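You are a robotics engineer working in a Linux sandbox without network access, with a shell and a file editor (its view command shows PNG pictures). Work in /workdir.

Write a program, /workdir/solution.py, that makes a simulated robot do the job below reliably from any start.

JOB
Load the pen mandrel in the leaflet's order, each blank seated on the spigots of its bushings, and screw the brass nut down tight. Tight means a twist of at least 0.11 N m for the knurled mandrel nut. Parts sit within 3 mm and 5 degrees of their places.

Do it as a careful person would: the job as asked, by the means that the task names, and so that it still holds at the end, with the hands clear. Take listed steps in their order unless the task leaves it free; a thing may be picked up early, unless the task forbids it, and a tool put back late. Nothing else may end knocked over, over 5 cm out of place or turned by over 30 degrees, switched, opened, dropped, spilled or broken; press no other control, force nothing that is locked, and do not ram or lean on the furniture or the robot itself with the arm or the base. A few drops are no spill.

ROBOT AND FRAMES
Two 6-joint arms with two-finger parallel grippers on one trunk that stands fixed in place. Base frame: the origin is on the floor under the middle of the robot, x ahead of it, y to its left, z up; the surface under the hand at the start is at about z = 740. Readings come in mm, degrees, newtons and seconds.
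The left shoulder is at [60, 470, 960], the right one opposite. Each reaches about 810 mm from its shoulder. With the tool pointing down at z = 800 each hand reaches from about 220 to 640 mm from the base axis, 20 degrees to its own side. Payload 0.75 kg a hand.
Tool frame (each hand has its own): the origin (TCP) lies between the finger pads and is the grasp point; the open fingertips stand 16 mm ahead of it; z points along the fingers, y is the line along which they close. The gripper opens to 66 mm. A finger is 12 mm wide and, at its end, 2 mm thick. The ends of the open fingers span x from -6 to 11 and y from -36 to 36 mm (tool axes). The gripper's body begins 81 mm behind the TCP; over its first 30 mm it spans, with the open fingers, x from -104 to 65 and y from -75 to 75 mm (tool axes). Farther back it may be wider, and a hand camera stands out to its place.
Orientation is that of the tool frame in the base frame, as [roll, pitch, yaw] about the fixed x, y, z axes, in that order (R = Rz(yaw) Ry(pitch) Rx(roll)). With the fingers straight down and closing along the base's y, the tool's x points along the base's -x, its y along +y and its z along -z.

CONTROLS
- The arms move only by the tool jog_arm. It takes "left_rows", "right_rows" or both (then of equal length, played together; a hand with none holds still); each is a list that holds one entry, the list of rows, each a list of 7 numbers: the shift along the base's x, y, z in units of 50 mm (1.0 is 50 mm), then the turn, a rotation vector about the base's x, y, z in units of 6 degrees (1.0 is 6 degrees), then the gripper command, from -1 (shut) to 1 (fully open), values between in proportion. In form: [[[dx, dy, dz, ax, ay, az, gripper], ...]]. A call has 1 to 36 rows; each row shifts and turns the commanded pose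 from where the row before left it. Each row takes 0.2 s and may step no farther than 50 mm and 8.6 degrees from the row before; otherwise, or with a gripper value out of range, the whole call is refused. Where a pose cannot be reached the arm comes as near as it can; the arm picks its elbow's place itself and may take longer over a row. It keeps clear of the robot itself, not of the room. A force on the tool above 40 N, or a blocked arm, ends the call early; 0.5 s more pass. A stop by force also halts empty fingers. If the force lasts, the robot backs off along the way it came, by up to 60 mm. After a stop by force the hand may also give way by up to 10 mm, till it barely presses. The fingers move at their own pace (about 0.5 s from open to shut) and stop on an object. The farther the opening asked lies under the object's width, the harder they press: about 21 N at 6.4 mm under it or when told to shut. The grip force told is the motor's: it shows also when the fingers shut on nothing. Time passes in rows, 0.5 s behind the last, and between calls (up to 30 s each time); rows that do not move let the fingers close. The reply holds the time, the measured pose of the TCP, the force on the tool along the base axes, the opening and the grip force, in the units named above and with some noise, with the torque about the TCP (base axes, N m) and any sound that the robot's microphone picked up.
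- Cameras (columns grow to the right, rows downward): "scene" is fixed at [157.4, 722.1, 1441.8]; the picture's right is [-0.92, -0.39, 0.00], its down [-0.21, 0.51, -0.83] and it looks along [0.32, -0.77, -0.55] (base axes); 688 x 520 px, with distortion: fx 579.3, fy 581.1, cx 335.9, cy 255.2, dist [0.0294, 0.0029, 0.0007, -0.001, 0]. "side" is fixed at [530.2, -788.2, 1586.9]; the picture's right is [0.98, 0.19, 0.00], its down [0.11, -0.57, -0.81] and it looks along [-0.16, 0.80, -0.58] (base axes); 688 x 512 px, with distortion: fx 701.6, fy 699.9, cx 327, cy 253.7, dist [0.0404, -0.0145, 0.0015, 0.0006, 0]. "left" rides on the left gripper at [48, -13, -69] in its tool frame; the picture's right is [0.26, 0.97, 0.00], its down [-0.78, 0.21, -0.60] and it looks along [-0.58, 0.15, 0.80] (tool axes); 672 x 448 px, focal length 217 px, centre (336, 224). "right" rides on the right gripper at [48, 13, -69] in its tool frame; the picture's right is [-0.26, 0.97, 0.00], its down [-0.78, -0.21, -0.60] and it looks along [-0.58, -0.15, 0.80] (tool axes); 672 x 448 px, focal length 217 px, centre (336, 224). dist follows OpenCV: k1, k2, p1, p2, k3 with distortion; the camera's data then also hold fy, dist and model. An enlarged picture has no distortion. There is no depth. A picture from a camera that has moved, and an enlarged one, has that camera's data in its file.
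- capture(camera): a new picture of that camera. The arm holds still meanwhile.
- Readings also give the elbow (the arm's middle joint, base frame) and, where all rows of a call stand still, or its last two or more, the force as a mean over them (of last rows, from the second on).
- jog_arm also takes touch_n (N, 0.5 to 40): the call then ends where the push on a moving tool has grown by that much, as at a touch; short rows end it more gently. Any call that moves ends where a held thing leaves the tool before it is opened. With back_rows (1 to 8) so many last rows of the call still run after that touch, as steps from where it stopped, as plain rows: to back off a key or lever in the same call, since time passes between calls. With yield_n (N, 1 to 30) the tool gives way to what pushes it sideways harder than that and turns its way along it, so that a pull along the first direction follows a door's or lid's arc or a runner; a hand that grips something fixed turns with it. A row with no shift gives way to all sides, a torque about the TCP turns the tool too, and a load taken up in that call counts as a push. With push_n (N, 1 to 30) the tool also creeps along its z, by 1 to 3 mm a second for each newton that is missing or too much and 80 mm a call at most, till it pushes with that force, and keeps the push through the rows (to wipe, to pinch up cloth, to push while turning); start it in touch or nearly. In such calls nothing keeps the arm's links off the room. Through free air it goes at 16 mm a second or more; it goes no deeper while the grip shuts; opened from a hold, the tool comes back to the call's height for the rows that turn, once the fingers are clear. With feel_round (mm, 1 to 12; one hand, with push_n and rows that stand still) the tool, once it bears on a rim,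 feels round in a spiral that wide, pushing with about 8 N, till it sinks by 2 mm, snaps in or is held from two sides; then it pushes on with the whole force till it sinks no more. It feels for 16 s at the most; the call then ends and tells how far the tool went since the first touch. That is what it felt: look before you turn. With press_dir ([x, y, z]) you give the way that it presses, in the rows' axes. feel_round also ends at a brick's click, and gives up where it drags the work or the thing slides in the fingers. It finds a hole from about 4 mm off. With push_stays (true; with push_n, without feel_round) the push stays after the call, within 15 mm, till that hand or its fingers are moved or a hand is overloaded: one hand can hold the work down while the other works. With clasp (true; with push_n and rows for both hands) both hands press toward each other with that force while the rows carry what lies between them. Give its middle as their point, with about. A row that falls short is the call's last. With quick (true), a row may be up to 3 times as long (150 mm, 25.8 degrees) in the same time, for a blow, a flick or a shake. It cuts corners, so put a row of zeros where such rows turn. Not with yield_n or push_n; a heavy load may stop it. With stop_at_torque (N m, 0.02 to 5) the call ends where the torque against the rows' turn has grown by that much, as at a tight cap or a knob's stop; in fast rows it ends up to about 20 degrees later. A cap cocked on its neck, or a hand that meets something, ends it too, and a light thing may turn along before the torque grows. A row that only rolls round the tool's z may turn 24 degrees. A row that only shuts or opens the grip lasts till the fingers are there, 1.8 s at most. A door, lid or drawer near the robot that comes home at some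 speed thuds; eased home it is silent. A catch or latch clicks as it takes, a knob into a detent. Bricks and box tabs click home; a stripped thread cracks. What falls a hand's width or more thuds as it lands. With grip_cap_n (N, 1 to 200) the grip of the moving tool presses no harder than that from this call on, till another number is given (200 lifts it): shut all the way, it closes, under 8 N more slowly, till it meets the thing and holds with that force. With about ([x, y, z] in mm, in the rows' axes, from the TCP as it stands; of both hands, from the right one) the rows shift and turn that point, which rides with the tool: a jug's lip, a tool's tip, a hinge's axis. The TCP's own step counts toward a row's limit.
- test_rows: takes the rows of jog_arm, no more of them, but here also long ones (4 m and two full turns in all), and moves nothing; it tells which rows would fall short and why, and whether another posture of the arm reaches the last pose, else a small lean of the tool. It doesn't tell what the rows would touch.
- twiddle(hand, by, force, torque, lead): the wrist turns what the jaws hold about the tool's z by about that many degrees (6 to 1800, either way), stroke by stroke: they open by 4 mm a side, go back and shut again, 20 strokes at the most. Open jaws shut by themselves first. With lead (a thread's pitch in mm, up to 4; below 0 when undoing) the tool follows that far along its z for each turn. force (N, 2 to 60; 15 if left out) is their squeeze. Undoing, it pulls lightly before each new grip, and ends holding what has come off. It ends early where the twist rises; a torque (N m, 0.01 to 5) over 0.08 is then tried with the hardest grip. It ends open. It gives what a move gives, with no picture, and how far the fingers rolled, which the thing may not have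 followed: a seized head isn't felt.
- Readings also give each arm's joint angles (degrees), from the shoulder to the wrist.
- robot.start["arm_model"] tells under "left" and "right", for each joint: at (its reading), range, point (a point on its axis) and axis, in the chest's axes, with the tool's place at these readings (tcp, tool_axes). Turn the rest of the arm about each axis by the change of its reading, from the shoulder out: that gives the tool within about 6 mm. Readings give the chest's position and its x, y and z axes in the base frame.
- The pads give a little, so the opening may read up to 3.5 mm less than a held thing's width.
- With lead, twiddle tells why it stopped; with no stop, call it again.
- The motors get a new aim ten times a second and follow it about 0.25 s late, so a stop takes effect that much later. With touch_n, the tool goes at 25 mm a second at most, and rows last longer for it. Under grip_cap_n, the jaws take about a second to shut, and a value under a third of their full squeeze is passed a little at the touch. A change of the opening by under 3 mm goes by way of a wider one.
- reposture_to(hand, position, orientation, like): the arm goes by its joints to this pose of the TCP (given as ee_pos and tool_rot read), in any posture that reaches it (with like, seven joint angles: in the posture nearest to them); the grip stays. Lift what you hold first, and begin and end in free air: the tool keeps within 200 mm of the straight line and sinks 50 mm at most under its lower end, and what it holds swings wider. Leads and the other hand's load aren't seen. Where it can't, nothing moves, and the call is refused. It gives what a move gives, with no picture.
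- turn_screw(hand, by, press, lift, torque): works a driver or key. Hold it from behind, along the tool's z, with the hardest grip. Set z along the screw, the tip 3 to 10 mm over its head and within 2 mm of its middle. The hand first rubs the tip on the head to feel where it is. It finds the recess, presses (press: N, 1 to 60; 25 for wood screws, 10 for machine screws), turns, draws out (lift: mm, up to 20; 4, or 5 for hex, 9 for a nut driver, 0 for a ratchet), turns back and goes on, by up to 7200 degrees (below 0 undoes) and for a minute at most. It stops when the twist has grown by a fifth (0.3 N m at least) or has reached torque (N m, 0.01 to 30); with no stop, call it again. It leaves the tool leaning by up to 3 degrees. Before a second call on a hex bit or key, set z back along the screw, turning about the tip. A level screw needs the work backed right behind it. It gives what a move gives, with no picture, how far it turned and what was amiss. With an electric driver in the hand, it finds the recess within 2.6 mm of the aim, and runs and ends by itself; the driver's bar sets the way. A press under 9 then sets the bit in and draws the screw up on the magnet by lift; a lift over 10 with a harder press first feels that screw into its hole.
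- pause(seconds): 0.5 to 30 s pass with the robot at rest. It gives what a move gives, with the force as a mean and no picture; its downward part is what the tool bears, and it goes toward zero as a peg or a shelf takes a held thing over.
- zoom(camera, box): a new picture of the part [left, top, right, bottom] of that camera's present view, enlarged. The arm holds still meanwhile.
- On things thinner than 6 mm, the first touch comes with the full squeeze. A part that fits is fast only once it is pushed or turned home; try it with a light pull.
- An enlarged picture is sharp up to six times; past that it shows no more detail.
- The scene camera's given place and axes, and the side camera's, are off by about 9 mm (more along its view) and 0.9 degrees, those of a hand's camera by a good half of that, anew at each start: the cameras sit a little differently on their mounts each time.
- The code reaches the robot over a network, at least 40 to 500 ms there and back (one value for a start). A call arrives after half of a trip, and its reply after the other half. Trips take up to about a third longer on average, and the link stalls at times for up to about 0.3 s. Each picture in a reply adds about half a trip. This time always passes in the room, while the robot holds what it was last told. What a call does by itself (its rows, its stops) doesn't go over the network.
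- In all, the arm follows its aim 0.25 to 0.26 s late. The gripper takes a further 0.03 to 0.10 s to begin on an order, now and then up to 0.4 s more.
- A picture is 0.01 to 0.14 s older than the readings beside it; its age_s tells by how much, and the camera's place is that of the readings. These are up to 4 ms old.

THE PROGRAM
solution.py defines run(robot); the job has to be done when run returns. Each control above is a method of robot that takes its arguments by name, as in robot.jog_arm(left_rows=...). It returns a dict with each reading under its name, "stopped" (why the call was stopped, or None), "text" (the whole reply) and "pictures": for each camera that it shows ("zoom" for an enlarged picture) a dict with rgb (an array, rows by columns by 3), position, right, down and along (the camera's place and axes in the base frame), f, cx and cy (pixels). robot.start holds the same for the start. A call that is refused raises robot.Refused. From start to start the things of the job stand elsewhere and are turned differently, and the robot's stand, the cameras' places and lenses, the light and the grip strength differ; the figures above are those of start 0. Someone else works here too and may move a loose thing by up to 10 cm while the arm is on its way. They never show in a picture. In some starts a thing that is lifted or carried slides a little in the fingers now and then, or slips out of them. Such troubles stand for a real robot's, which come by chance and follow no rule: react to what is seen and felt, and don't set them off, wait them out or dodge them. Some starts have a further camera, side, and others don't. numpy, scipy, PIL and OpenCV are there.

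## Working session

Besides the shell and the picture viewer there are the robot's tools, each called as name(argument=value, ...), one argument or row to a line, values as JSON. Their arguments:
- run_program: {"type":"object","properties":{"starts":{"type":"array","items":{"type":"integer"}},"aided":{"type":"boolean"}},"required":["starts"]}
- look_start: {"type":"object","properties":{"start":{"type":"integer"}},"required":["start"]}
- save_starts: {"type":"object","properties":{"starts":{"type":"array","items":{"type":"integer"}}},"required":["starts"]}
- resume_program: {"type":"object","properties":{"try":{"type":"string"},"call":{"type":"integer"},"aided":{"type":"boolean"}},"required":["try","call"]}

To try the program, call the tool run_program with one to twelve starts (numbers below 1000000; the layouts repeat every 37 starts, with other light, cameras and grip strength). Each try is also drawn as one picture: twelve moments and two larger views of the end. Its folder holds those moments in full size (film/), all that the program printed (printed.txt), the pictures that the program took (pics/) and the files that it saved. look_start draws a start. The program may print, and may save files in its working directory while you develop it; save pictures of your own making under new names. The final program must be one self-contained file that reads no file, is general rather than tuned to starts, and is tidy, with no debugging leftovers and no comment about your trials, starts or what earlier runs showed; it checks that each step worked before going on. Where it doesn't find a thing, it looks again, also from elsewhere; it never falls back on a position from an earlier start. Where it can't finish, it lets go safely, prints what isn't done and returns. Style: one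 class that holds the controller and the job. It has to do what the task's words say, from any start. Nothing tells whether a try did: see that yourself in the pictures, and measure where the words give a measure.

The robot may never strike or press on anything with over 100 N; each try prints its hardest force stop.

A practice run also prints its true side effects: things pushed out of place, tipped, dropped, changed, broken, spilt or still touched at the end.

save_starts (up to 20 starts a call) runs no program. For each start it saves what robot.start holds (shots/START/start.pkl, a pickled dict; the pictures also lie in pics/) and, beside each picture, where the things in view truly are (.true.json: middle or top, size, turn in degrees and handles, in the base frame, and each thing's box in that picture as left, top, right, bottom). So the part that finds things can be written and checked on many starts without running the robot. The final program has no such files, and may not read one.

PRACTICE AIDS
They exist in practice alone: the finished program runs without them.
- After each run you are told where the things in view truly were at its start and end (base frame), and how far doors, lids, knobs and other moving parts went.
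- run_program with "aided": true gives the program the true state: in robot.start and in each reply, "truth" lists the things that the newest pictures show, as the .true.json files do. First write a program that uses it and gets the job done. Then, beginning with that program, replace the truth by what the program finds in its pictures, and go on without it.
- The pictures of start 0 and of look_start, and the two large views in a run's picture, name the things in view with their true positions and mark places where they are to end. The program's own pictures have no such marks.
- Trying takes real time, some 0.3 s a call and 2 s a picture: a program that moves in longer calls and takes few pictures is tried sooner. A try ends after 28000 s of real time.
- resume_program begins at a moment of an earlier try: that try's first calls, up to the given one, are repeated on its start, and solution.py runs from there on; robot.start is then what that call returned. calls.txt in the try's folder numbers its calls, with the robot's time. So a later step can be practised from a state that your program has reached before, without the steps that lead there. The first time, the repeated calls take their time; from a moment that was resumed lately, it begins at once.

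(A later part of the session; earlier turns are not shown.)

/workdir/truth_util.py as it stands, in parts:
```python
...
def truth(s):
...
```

```bash
cd /workdir && ls && cat build.py && for f in src/*.py; do echo "#### $f"; cat $f; done
```

```text
__pycache__
a.txt
alltruth.txt
b.txt
build.py
dev
m.png
m_scene0.png
m_scene1.png
m_scene2.png
m_scene3.png
pics
runs
shots
sol.py
solution.py
src
start0
truth_util.py
import glob
open('/workdir/sol.py','w').write(''.join(open(f).read() for f in sorted(glob.glob('/workdir/src/*.py'))))
#### src/00_head.py
"""Loads the pen mandrel in the leaflet's order and screws the brass nut down tight."""
from types import SimpleNamespace as Record

import cv2
import numpy as np
from scipy import ndimage, optimize
from scipy.spatial.transform import Rotation

HANDS = ("left", "right")
SIDE = {"left": 1, "right": -1}
OTHER = {"left": "right", "right": "left"}
X, Y, Z = np.eye(3)
TABLE = 740.0

# The arm: upper arm with its offset, forearm, wrist to TCP, TCP to fingertips (mm).
UPPER, FOREARM, HAND, TIPS = np.array([59.55, 0.0, 300.0]), 300.0, 199.7, 16.0
TOOL_AXES = np.array([[0.0, 0, 1], [0, 1, 0], [-1, 0, 0]])
JOINT_RANGE = np.array([[-170, 170], [-98, 66], [22, 170], [-170, 170], [-100, 121], [-170, 170]])
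FRICTION = np.array([0.43, 0.62, 0.52, 0.35, 0.25, 0.38])
FULL_OPEN = 66.0
CRUISE = 1020.0


def turn(vector):
    """The matrix of a rotation vector given in degrees."""
    return cv2.Rodrigues(np.radians(np.asarray(vector, float)))[0]


def turn_of(matrix):
    """The rotation vector of a matrix, in degrees."""
    return np.degrees(Rotation.from_matrix(matrix).as_rotvec())


def unit(vectors):
    return vectors / np.maximum(np.linalg.norm(vectors, axis=-1, keepdims=True), 1e-9)


def norm(vectors):
    return np.linalg.norm(vectors, axis=-1)


def level(heading):
    """The level unit vector with this heading."""
    return np.array([np.cos(np.radians(heading)), np.sin(np.radians(heading)), 0.0])


def heading_of(vector):
    return np.degrees(np.arctan2(vector[1], vector[0]))


def attitude(heading, lean=0.0):
    """Tool axes with the fingers leaning from straight down toward the heading, the camera behind them."""
    return turn(Z * heading) @ turn(Y * (90 - lean)) @ TOOL_AXES


class MandrelLoader:
    """The controller of both arms and the job."""

#### src/05_init.py
    def __init__(self, robot):
        self.robot = robot
        self.reading = robot.start
        self.errors = {hand: np.zeros(12) for hand in HANDS}
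        self.aim = {hand: self.joints(hand) for hand in HANDS}
        self.opening = {hand: FULL_OPEN for hand in HANDS}
        self.mounts = {}
        for hand in HANDS:
            view, (place, axes) = self.view_of(hand, robot.start["pictures"][hand]), self.read_pose(hand)
            self.mounts[hand] = Record(place=(view.place - place) @ axes, axes=axes.T @ view.axes,
                                       f=view.f, centre=view.centre)

#### src/10_arm.py
    # ---------------------------------------------------------------- kinematics

    @staticmethod
    def shoulder(hand):
        return np.array([60.0, 470.0 * SIDE[hand], 960.0])

    def forward(self, hand, joints):
        """Place and axes of the tool for six joint angles (counted alike for both arms)."""
        base = turn(Z * joints[0])
        forearm = base @ turn(Y * (joints[1] + joints[2] - 90))
        wrist = self.shoulder(hand) + base @ turn(Y * joints[1]) @ UPPER + FOREARM * forearm[:, 0]
        axes = forearm @ turn(X * joints[3]) @ turn(Y * joints[4]) @ turn(X * joints[5]) @ TOOL_AXES
        return wrist + HAND * axes[:, 2], axes

    def inverse(self, hand, place, axes, like):
        """The joint angles of a pose with the wrist nearest to those given, or None out of reach."""
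        wrist = place - HAND * axes[:, 2] - self.shoulder(hand)
        upper, bend = norm(UPPER), np.arctan2(UPPER[0], UPPER[2])
        cosine = (wrist @ wrist - upper ** 2 - FOREARM ** 2) / (2 * upper * FOREARM)
        if abs(cosine) > 1:
            return None
        elbow = np.arccos(cosine)
        lift = np.arctan2(norm(wrist[:2]), wrist[2]) - np.arctan2(FOREARM * np.sin(elbow), upper + FOREARM * cosine)
        arm = np.array([heading_of(wrist), np.degrees(lift - bend), np.degrees(elbow + bend)])
        m = (turn(Z * arm[0]) @ turn(Y * (arm[1] + arm[2] - 90))).T @ axes @ TOOL_AXES.T
        first = np.degrees([np.arctan2(m[1, 0], -m[2, 0]), np.arccos(np.clip(m[0, 0], -1, 1)),
                            np.arctan2(m[0, 1], m[0, 2])])
        options = np.array([first, first * [1, -1, 1] + [180, 0, 180]])
        change = (options - like[3:] + 180) % 360 - 180
        return np.r_[arm, like[3:] + change[np.argmin(np.abs(change).sum(1))]]

    def read_joints(self, hand):
        joints = np.delete(self.reading[hand + "_joint angles"], 2)
        return joints * [-SIDE[hand], 1, 1, -SIDE[hand], 1, -SIDE[hand]]

    def read_pose(self, hand):
        axes = Rotation.from_euler("xyz", self.reading[hand + "_tool_rot"], degrees=True).as_matrix()
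        return np.array(self.reading[hand + "_ee_pos"]), axes

    def corrected(self, hand, joints, place, axes, offsets):
        """Where a frame that is read to ride on the hand truly is, given the joints' offsets."""
        read_place, read_axes = self.forward(hand, joints)
        true_place, true_axes = self.forward(hand, joints + offsets)
        change = true_axes @ read_axes.T
        return true_place + change @ (place - read_place), change @ axes

    def pose(self, hand):
        """The true place and axes of the tool."""
        return self.corrected(hand, self.read_joints(hand), *self.read_pose(hand), self.errors[hand][:6])

    def joints(self, hand):
        """The true joint angles."""
        rough = self.read_joints(hand) + self.errors[hand][:6]
        fine = self.inverse(hand, *self.pose(hand), rough)
        return rough if fine is None or np.abs(fine - rough).max() > 0.5 else fine

#### src/20_move.py
    # ---------------------------------------------------------------- moving

    def call(self, name, **arguments):
        reply = getattr(self.robot, name)(**arguments)
        if "left_ee_pos" in reply:
            self.reading = reply
        return reply

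    def play(self, hand, path, pace=1.0, rest=0, **options):
        """Commands a path of true joint angles. Returns why it ended early, or None."""
        rows = []
        for goal in path:
            start = self.aim[hand]
            (p0, r0), (p1, r1) = (self.forward(hand, q - self.errors[hand][:6]) for q in (start, goal))
            count = max(norm(p1 - p0) / 40, norm(turn_of(r1 @ r0.T)) / 7.5, np.abs(goal - start).max() / 9) / pace
            for share in np.linspace(0, 1, int(count) + 2)[1:]:
                p1, r1 = self.forward(hand, start + share * (goal - start) - self.errors[hand][:6])
                rows.append([*((p1 - p0) / 50), *(turn_of(r1 @ r0.T) / 6)])
                p0, r0 = p1, r1
            self.aim[hand] = goal
        rows += [[0.0] * 6] * rest
        grip = float(np.clip(2 * self.opening[hand] / FULL_OPEN - 1, -1, 1))
        for first in range(0, len(rows), 36):
            batch = [[*map(float, row), grip] for row in rows[first:first + 36]]
            reply = self.call("jog_arm", **{hand + "_rows": [batch]}, **options)
            why = reply["stopped"] or ("out of reach" if "out of reach" in reply["text"] else None)
            if why:
                self.aim[hand] = self.joints(hand)
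                return why
        return None

    def take_up_slack(self, hand):
        """In free air each joint rests within its friction band of the command: keeps the known command there."""
        joints = self.joints(hand)
        self.aim[hand] = joints + np.clip(self.aim[hand] - joints, -FRICTION, FRICTION)
        return joints

    def jacobian(self, hand, joints, point):
        """Shift (mm) of a point that rides on the tool, and the tool's turn, per degree of each joint."""
        place, axes = self.forward(hand, joints)
        columns = []
        for step in np.eye(6) * 0.01:
            p, r = self.forward(hand, joints + step)
            columns.append(np.r_[p - place + (r - axes) @ point, turn_of(r @ axes.T)] / 0.01)
        return np.array(columns).T

    def settle(self, hand, target, axes, point=np.zeros(3), within=0.5, upright=1.0, tries=8, **options):
        """Brings a point of the tool to the target against the joints' friction, with the fewest joints that do it."""
        weights = np.array([1 / within, 1 / within, 1 / upright, 1.0, 1.0, 0.5])
        for attempt in range(tries + 1):
            joints = self.take_up_slack(hand)
            place, now = self.pose(hand)
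            miss = np.r_[target - place - now @ point, turn_of(axes @ now.T)] * weights
            if max(norm(miss[:2]), abs(miss[2]), norm(miss[3:]) / 1.5) < 1 or attempt == tries:
                break
            slopes = self.jacobian(hand, joints, point) * weights[:, None]
            noise = np.sum((0.1 * slopes) ** 2, 0)
            best = None
            for used in (np.flatnonzero([n >> j & 1 for j in range(6)]) for n in range(1, 64)):
                step = np.zeros(6)
                step[used] = np.linalg.solve(slopes[:, used].T @ slopes[:, used] + 0.02 * np.eye(len(used)),
                                             slopes[:, used].T @ miss)
                cost = np.sum((miss - slopes @ step) ** 2) + noise[used].sum()
                if best is None or cost < best[0]:
                    best = cost, step
            step = best[1]
            resting = np.clip(self.aim[hand] - joints, -0.5 * FRICTION, 0.5 * FRICTION)
            if self.play(hand, [joints + np.where(step == 0, resting, step + np.sign(step) * FRICTION)], **options):
                break
        place, now = self.pose(hand)
        return target - place - now @ point

    def line(self, hand, place, axes, start=None):
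        """Joint angles along the straight way to a pose, or None if part of it is out of reach."""
        joints = self.aim[hand] if start is None else start
        p0, r0 = self.forward(hand, joints)
        swing = turn_of(axes @ r0.T)
        path = []
        for share in np.linspace(0, 1, int(max(norm(place - p0) / 20, norm(swing) / 7)) + 2)[1:]:
            joints = self.inverse(hand, p0 + share * (place - p0), turn(share * swing) @ r0, joints)
            if joints is None:
                return None
            path.append(joints)
        return path

    def set_opening(self, hand, width, **options):
        self.opening[hand] = width
        self.play(hand, [], rest=1, **options)
        return self.reading[hand + "_width"]

#### src/30_calib.py
    # ---------------------------------------------------------------- cameras

    def view_of(self, hand, picture):
        """A hand camera's picture with its true place and axes."""
        left, _, right = np.linalg.svd(np.stack([picture["right"], picture["down"], picture["along"]], 1))
        view = Record(hand=hand, rgb=np.asarray(picture["rgb"]), f=picture["f"], joints=self.read_joints(hand),
                      centre=np.array([picture["cx"], picture["cy"]]) - 0.5, tool=self.read_pose(hand)[1],
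                      read=(np.array(picture["position"], float), left @ right), width=self.reading[hand + "_width"])
        view.place, view.axes = self.camera_pose(view, self.errors[hand])
        return view

    def camera_pose(self, view, errors):
        place, axes = view.read
        return self.corrected(view.hand, view.joints, place + view.tool @ errors[6:9],
                              turn(view.tool @ errors[9:]) @ axes, errors[:6])

    def capture(self, hand):
        return self.view_of(hand, self.call("capture", camera=hand)["pictures"][hand])

    def camera(self, hand):
        """The hand camera as it stands now, without a picture."""
        place, axes = self.read_pose(hand)
        mount = self.mounts[hand]
        view = Record(hand=hand, joints=self.read_joints(hand), tool=axes, f=mount.f, centre=mount.centre,
                      read=(place + axes @ mount.place, axes @ mount.axes))
        view.place, view.axes = self.camera_pose(view, self.errors[hand])
        return view

    def zoom(self, hand, point, span):
        """An enlarged picture that shows about this many millimetres around a point."""
        camera = self.camera(hand)
        size = 2 * camera.centre + 1
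        spread = self.project(camera, point + span / 2 * np.r_[np.eye(3), -np.eye(3)])
        half = size / 2 * np.clip(np.max(np.ptp(spread, axis=0) / size), 1 / 6, 0.9)
        middle = np.clip(self.project(camera, point) + 0.5, half, size - half)
        box = [float(edge) for edge in np.r_[middle - half, middle + half]]
        return self.view_of(hand, self.call("zoom", camera=hand, box=box)["pictures"]["zoom"])

    @staticmethod
    def project(view, points):
        local = (points - view.place) @ view.axes
        return view.centre + view.f * local[..., :2] / np.maximum(local[..., 2:], 1.0)

    @staticmethod
    def rays(view, pixels):
        flat = (np.asarray(pixels, float) - view.centre) / view.f
        return unit(np.concatenate([flat, np.ones_like(flat[..., :1])], -1)) @ view.axes.T

    # ---------------------------------------------------------------- self-calibration

    def match_features(self, views):
        """Pairs of rays (in camera axes) that show the same feature in two views."""
        sift, features, pairs = cv2.SIFT_create(700, contrastThreshold=0.012, enable_precise_upscale=True), [], []
        for view in views:
            grey = cv2.cvtColor(view.rgb, cv2.COLOR_RGB2GRAY)
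            grey = np.clip(grey * (200 / np.percentile(grey, 97)), 0, 255).astype(np.uint8)
            away_from_fingers = cv2.erode((cv2.blur(grey, (5, 5)) > 45).astype(np.uint8), np.ones((5, 5)))
            points, codes = sift.detectAndCompute(grey, away_from_fingers)
            features.append((self.rays(view, [point.pt for point in points]), unit(np.sqrt(codes))))
        for i, first in enumerate(views):
            for j, second in enumerate(views[:i]):
                (a, codes_a), (b, codes_b) = features[i], features[j]
                likeness = codes_a @ codes_b.T
                likeness[np.abs(unit(np.cross(second.place - first.place, a)) @ b.T) > 0.16] = 0
                best = likeness.argmax(1)
                top = -np.partition(-likeness, 1, axis=1)[:, :2]
                good = (1 - top[:, 0] < 0.55 * (1 - top[:, 1])) & (likeness.argmax(0)[best] == np.arange(len(a)))
                a, b = a[good] @ first.axes, b[best[good]] @ second.axes
                if len(a) < 15 or norm(second.place - first.place) < 30:
                    continue
                _, fits = cv2.findEssentialMat(a[:, :2] / a[:, 2:], b[:, :2] / b[:, 2:], np.eye(3),
                                               cv2.RANSAC, 0.99, 0.004)
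                if fits is not None and fits.sum() >= 12:
                    fits = fits[:, 0] > 0
                    pairs.append(np.c_[np.tile([i, j], (fits.sum(), 1)), a[fits], b[fits]][:60])
        return np.concatenate(pairs)

    def calibrate(self, views):
        """Finds the joints' offsets and the cameras' mounts that make the rays to shared features meet."""
        pairs = self.match_features(views)
        i, j = pairs[:, :2].astype(int).T
        spread = np.tile([0.5, 0.4, 0.5, 1.5, 1.5, 2.0, 6, 6, 8, 0.6, 0.6, 0.6], 2)

        def misses(errors):
            poses = [self.camera_pose(v, errors[:12] if v.hand == "left" else errors[12:]) for v in views]
            places, axes = (np.array(column) for column in zip(*poses))
            a, b = np.einsum("nij,nj->ni", axes[i], pairs[:, 2:5]), np.einsum("nij,nj->ni", axes[j], pairs[:, 5:])
            base = unit(places[j] - places[i])
            return (np.cross(a, b) * base).sum(1) / np.hypot(norm(np.cross(a, base)), norm(np.cross(b, base)))

        errors = np.zeros(24)
        for scale in (0.03, 0.015, 0.008, 0.004, 0.002, 0.0015, 0.0015):
            miss = misses(errors)
            slopes = np.stack([misses(errors + step) - miss for step in np.eye(24) * 0.01], 1) / 0.01
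            weighted = slopes.T / (scale ** 2 + miss ** 2) / 20
            errors -= np.linalg.solve(weighted @ slopes + np.diag(spread ** -2), weighted @ miss + errors / spread ** 2)
        for hand, found in zip(HANDS, errors.reshape(2, 12)):
            self.aim[hand] = self.aim[hand] + found[:6] - self.errors[hand][:6]
            self.errors[hand] = found
        for view in views:
            view.place, view.axes = self.camera_pose(view, self.errors[view.hand])
        return np.degrees(np.median(np.abs(misses(errors))))
```

```bash
cd /workdir && cat dev/lab.py && cat dev/mont.py && cat solution.py && cat truth_util.py 2>/dev/null; ls dev runs
```

```text
import sys,os,pickle,time; sys.path[:0]=['/workdir','/workdir/dev']
from sol import *
np.set_printoptions(precision=2,suppress=True,linewidth=200)
class Lab(MandrelLoader):
    def __init__(s,robot,errors=None):
        s.views=[]; s.n=0
        super().__init__(robot); s.truth=robot.start.get('truth'); s.views=[]
        if errors:
            s.errors=pickle.load(open(errors,'rb')); s.aim={h:s.joints(h) for h in HANDS}
    def call(s,name,**kw):
        r=super().call(name,**kw); s.n+=1
        if r.get('truth'): s.truth=r['truth']
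        x=[l for l in r['text'].split('\n') if not l.startswith(('left_','right_','chest','t:','taken')) and 'joints allow' not in l and 'times; it has' not in l]
        if x: print('   [%d %s]'%(s.n,name),x)
        return r
    def view_of(s,h,p):
        v=super().view_of(h,p); v.pose=s.pose(h); v.call=s.n; s.views.append(v); return v
    def save(s): pickle.dump(s.views,open('views.pkl','wb'))
    def go(s,h,p,R=None,**kw):
        R=s.forward(h,s.aim[h])[1] if R is None else R
        path=s.line(h,np.array(p,float),R)
        w=s.play(h,path,**kw); s.take_up_slack(h); return w
    def rep(s,h,tag=''):
        p,R=s.pose(h); r=s.reading
        print(tag,'n',s.n,'t',r['t'],'p',p,'z',R[:,2],'F',r[h+'_ft_force'],'M',r[h+'_torque'],'w',r[h+'_width'],r[h+'_finger_force'])
    def show(s,*words):
        for t in s.truth:
            if any(w in t['name'] for w in words): print('     T',t['name'],t['centre'],t['yaw'],t['tilt'])
import sys,cv2,numpy as np,glob
def mont(ims,cols=3,w=672,out='/workdir/m.png',labels=None):
    o=[]
    h=max(int(i.shape[0]*w/i.shape[1]) for i in ims)
    for k,i in enumerate(ims):
        i=cv2.resize(i,(w,int(i.shape[0]*w/i.shape[1])),interpolation=cv2.INTER_AREA if w<i.shape[1] else cv2.INTER_CUBIC)
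        i=cv2.copyMakeBorder(i,0,h-i.shape[0],0,0,0)
        if labels: cv2.putText(i,str(labels[k]),(4,16),0,0.55,(0,255,255),1,cv2.LINE_AA)
        o.append(i)
    while len(o)%cols: o.append(o[0]*0)
    cv2.imwrite(out,np.vstack([np.hstack(o[i:i+cols]) for i in range(0,len(o),cols)]))
if __name__=='__main__':
    cols=int(sys.argv[1]); w=int(sys.argv[2]); fs=sys.argv[3:]
    mont([cv2.imread(f) for f in fs],cols,w,labels=[f.split('/')[-1][:-4] for f in fs])
import sys; sys.path.insert(0,'/workdir/dev')
from lab import *
def run(robot):
    m=Lab(robot); h='left'
    m.go('right',[250,-330,1100],attitude(0))
    m.go(h,[480,50,1000],attitude(-45,25))
    def row(s=(0,0,0),t=(0,0,0)): return [x/50 for x in s]+[x/6 for x in t]+[1]
    tests={'zero':([row()]*3,{}),'tiny':([row((0,0,.01))],{}),'tiny5':([row((0,0,.01))]*5,{}),'tturn':([row(t=(0,.01,0))],{}),
      'z-.5':([row((0,0,-.5))],{}),'z-.1x5':([row((0,0,-.1))]*5,{}),'z-2':([row((0,0,-2))],{}),'z-2 rest':([row((0,0,-2))]+[row()]*4,{}),'z-.4x5':([row((0,0,-.4))]*5,{}),'z-2touch':([row((0,0,-2))],{'touch_n':8}),
      'r.5':([row((.35,-.35,0))],{}),'t.5':([row((.35,.35,0))],{}),'turn.2':([row(t=(.14,.14,0))],{})}
    for k,(rows,kw) in tests.items():
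        o=[]
        for i in range(7):
            a=m.read_joints(h); p=m.read_pose(h)[0]
            m.call('jog_arm',left_rows=[rows],**kw); d=m.read_joints(h)-a; e=m.read_pose(h)[0]-p
            o.append('%4.1f %4.1f %4.1f|%4.1f %4.1f %4.1f'%(d[1],d[2],d[4],e@level(-45),e@level(45),e[2]))
        print('%-9s'%k,'  ;  '.join(o))
import json
def truth(s):
    d={}
    for c in ['scene','side','left','right']:
        try: t=json.load(open(f'/workdir/shots/{s}/pics/000_{c}.true.json'))
        except Exception as e: continue
        for x in t['things']:
            d[(x['name'],tuple(x['centre']))]=x
    return [d[k] for k in sorted(d)]
dev:
__pycache__
ba.py
ba2.py
base.py
fitkin.py
fric.py
fric2.py
lab.py
mont.py
plot.py
t_cal.py

runs:
003_start4
004_start12
005_start12
006_start12
006_start49
007_start12
008_start12
009_start12
010_start12
```

View /workdir/start0/pics/000_scene.png

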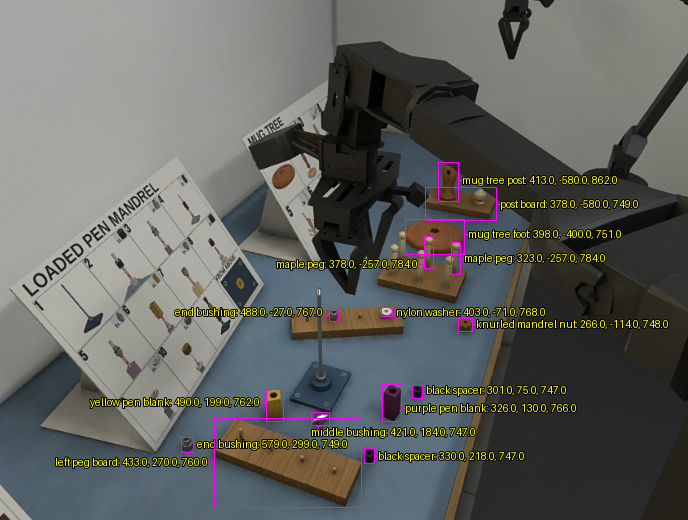

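```bash
cd /workdir && ls runs/007_start12 runs/007_start12/pics runs/005_start12/pics && cat runs/007_start12/calls.txt | head -150 | cut -c1-150 | tail -40; python3 -c "
import truth_util
for t in truth_util.truth(12): print(t)
"
```

```text
runs/005_start12/pics:
000_left.json
000_left.png
000_right.json
000_right.png
000_scene.json
000_scene.png
000_side.json
000_side.png
005_left.json
005_left.png
006_zoom.json
006_zoom.png
007_zoom.json
007_zoom.png
008_zoom.json
008_zoom.png
010_left.json
010_left.png
011_zoom.json
011_zoom.png
012_zoom.json
012_zoom.png
013_zoom.json
013_zoom.png
014_zoom.json
014_zoom.png
015_zoom.json
015_zoom.png
016_zoom.json
016_zoom.png

runs/007_start12:
calls.txt
film
film.png
pics
printed.txt
solution.py
views.pkl

runs/007_start12/pics:
000_left.json
000_left.png
000_right.json
000_right.png
000_scene.json
000_scene.png
000_side.json
000_side.png
004_zoom.json
004_zoom.png
005_zoom.json
005_zoom.png
006_left.json
006_left.png
008_zoom.json
008_zoom.png
009_zoom.json
009_zoom.png
010_left.json
010_left.png
013_zoom.json
013_zoom.png
014_zoom.json
014_zoom.png
015_left.json
015_left.png
017_zoom.json
017_zoom.png
018_zoom.json
018_zoom.png
019_left.json
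019_left.png
110_zoom.json
110_zoom.png
112_zoom.json
112_zoom.png
115_zoom.json
115_zoom.png
117_zoom.json
117_zoom.png
123_zoom.json
123_zoom.png
125_zoom.json
125_zoom.png
131_zoom.json
131_zoom.png
133_zoom.json
133_zoom.png
138_zoom.json
138_zoom.png
140_zoom.json
140_zoom.png
145_zoom.json
145_zoom.png
148_zoom.json
148_zoom.png
150_zoom.json
150_zoom.png
152_zoom.json
152_zoom.png
156_zoom.json
156_zoom.png
157_zoom.json
157_zoom.png
95 88.3 s zoom
96 89.4 s jog_arm
97 89.6 s zoom
98 90.7 s jog_arm
99 90.8 s zoom
100 91.9 s jog_arm
101 92.1 s zoom
102 93.2 s jog_arm
103 94.0 s jog_arm
104 95.7 s jog_arm
105 98.4 s jog_arm
106 98.5 s zoom
107 99.6 s jog_arm
108 99.8 s zoom
109 102.7 s jog_arm
110 106.5 s jog_arm
111 109.5 s jog_arm
112 109.6 s zoom
113 110.7 s jog_arm
114 110.9 s zoom
115 113.8 s jog_arm
116 116.4 s jog_arm
117 118.8 s jog_arm
118 119.0 s zoom
119 120.1 s jog_arm
120 120.2 s zoom
121 122.9 s jog_arm
122 125.8 s jog_arm
123 128.6 s jog_arm
124 128.8 s zoom
125 129.9 s jog_arm
126 130.0 s zoom
127 131.1 s jog_arm
128 131.3 s zoom
129 132.4 s jog_arm
130 132.5 s zoom
131 135.6 s jog_arm
132 139.1 s jog_arm
133 139.2 s zoom
134 139.4 s zoom
{'name': 'black spacer', 'centre': [237.0, 337.0, 747.0], 'size': [15.0, 15.0, 14.0], 'yaw': 49.0, 'tilt': 0, 'foot_top_z': [740.0, 754.0]}
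{'name': 'black spacer', 'centre': [346.0, -78.0, 747.0], 'size': [15.0, 15.0, 14.0], 'yaw': -5.0, 'tilt': 0, 'foot_top_z': [740.0, 754.0], 'box': [333, 135, 342, 146]}
{'name': 'end bushing', 'centre': [407.0, -30.0, 767.0], 'size': [16.0, 16.0, 18.0], 'yaw': -90.0, 'tilt': 180, 'foot_top_z': [758.0, 776.0], 'box': [366, 165, 375, 175]}
{'name': 'end bushing', 'centre': [440.0, 340.0, 749.0], 'size': [16.0, 16.0, 18.0], 'yaw': 84.0, 'tilt': 0, 'foot_top_z': [740.0, 758.0], 'box': [573, 124, 591, 135]}
{'name': 'knurled mandrel nut', 'centre': [403.0, -112.0, 748.0], 'size': [24.0, 24.0, 16.0], 'yaw': -109.0, 'tilt': 0, 'foot_top_z': [740.0, 756.0], 'box': [323, 167, 335, 180]}
{'name': 'left peg board', 'centre': [383.0, 270.0, 760.0], 'size': [60.0, 200.0, 40.0], 'yaw': -90.0, 'tilt': 0, 'foot_top_z': [740.0, 780.0], 'box': [512, 20, 597, 166]}
{'name': 'maple peg', 'centre': [273.0, -257.0, 784.0], 'size': [16.0, 16.0, 89.0], 'yaw': -90.0, 'tilt': 0, 'foot_top_z': [740.0, 829.0], 'box': [206, 125, 232, 144]}
{'name': 'maple peg', 'centre': [273.0, -203.0, 784.0], 'size': [16.0, 16.0, 89.0], 'yaw': -90.0, 'tilt': 0, 'foot_top_z': [740.0, 829.0], 'box': [237, 117, 260, 134]}
{'name': 'maple peg', 'centre': [328.0, -257.0, 784.0], 'size': [16.0, 16.0, 89.0], 'yaw': -90.0, 'tilt': 0, 'foot_top_z': [740.0, 829.0], 'box': [225, 155, 248, 176]}
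{'name': 'maple peg', 'centre': [328.0, -203.0, 784.0], 'size': [16.0, 16.0, 89.0], 'yaw': -90.0, 'tilt': 0, 'foot_top_z': [740.0, 829.0], 'box': [254, 148, 273, 168]}
{'name': 'maple peg', 'centre': [383.0, -203.0, 784.0], 'size': [16.0, 16.0, 89.0], 'yaw': -90.0, 'tilt': 0, 'foot_top_z': [740.0, 829.0], 'box': [269, 175, 285, 197]}
{'name': 'middle bushing', 'centre': [344.0, 54.0, 752.0], 'size': [16.0, 16.0, 25.0], 'yaw': -23.0, 'tilt': 0, 'foot_top_z': [740.0, 765.0], 'box': [406, 114, 417, 125]}
{'name': 'nylon washer', 'centre': [311.0, -30.0, 768.0], 'size': [21.0, 21.0, 5.0], 'yaw': -90.0, 'tilt': 0, 'foot_top_z': [766.0, 771.0], 'box': [353, 108, 366, 122]}
{'name': 'purple pen blank', 'centre': [420.0, 39.0, 766.0], 'size': [20.0, 20.0, 52.0], 'yaw': -43.0, 'tilt': 0, 'foot_top_z': [740.0, 792.0], 'box': [398, 155, 409, 177]}
{'name': 'right peg board', 'centre': [383.0, -30.0, 760.0], 'size': [60.0, 200.0, 40.0], 'yaw': -90.0, 'tilt': 0, 'foot_top_z': [740.0, 780.0], 'box': [338, 89, 390, 203]}
{'name': 'yellow pen blank', 'centre': [328.0, 208.0, 762.0], 'size': [20.0, 20.0, 44.0], 'yaw': 137.0, 'tilt': 0, 'foot_top_z': [740.0, 784.0], 'box': [498, 70, 537, 92]}
```

```bash
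cd /workdir && python3 dev/mont.py 3 560 runs/007_start12/pics/{004,005,131,133,138,145,152,156,157}_zoom.png && cp m.png m1.png && python3 dev/mont.py 3 560 runs/005_start12/pics/{006,007,008,011,012,013,014,015,016}_zoom.png && cp m.png m2.png
```

```text
(no output)
```

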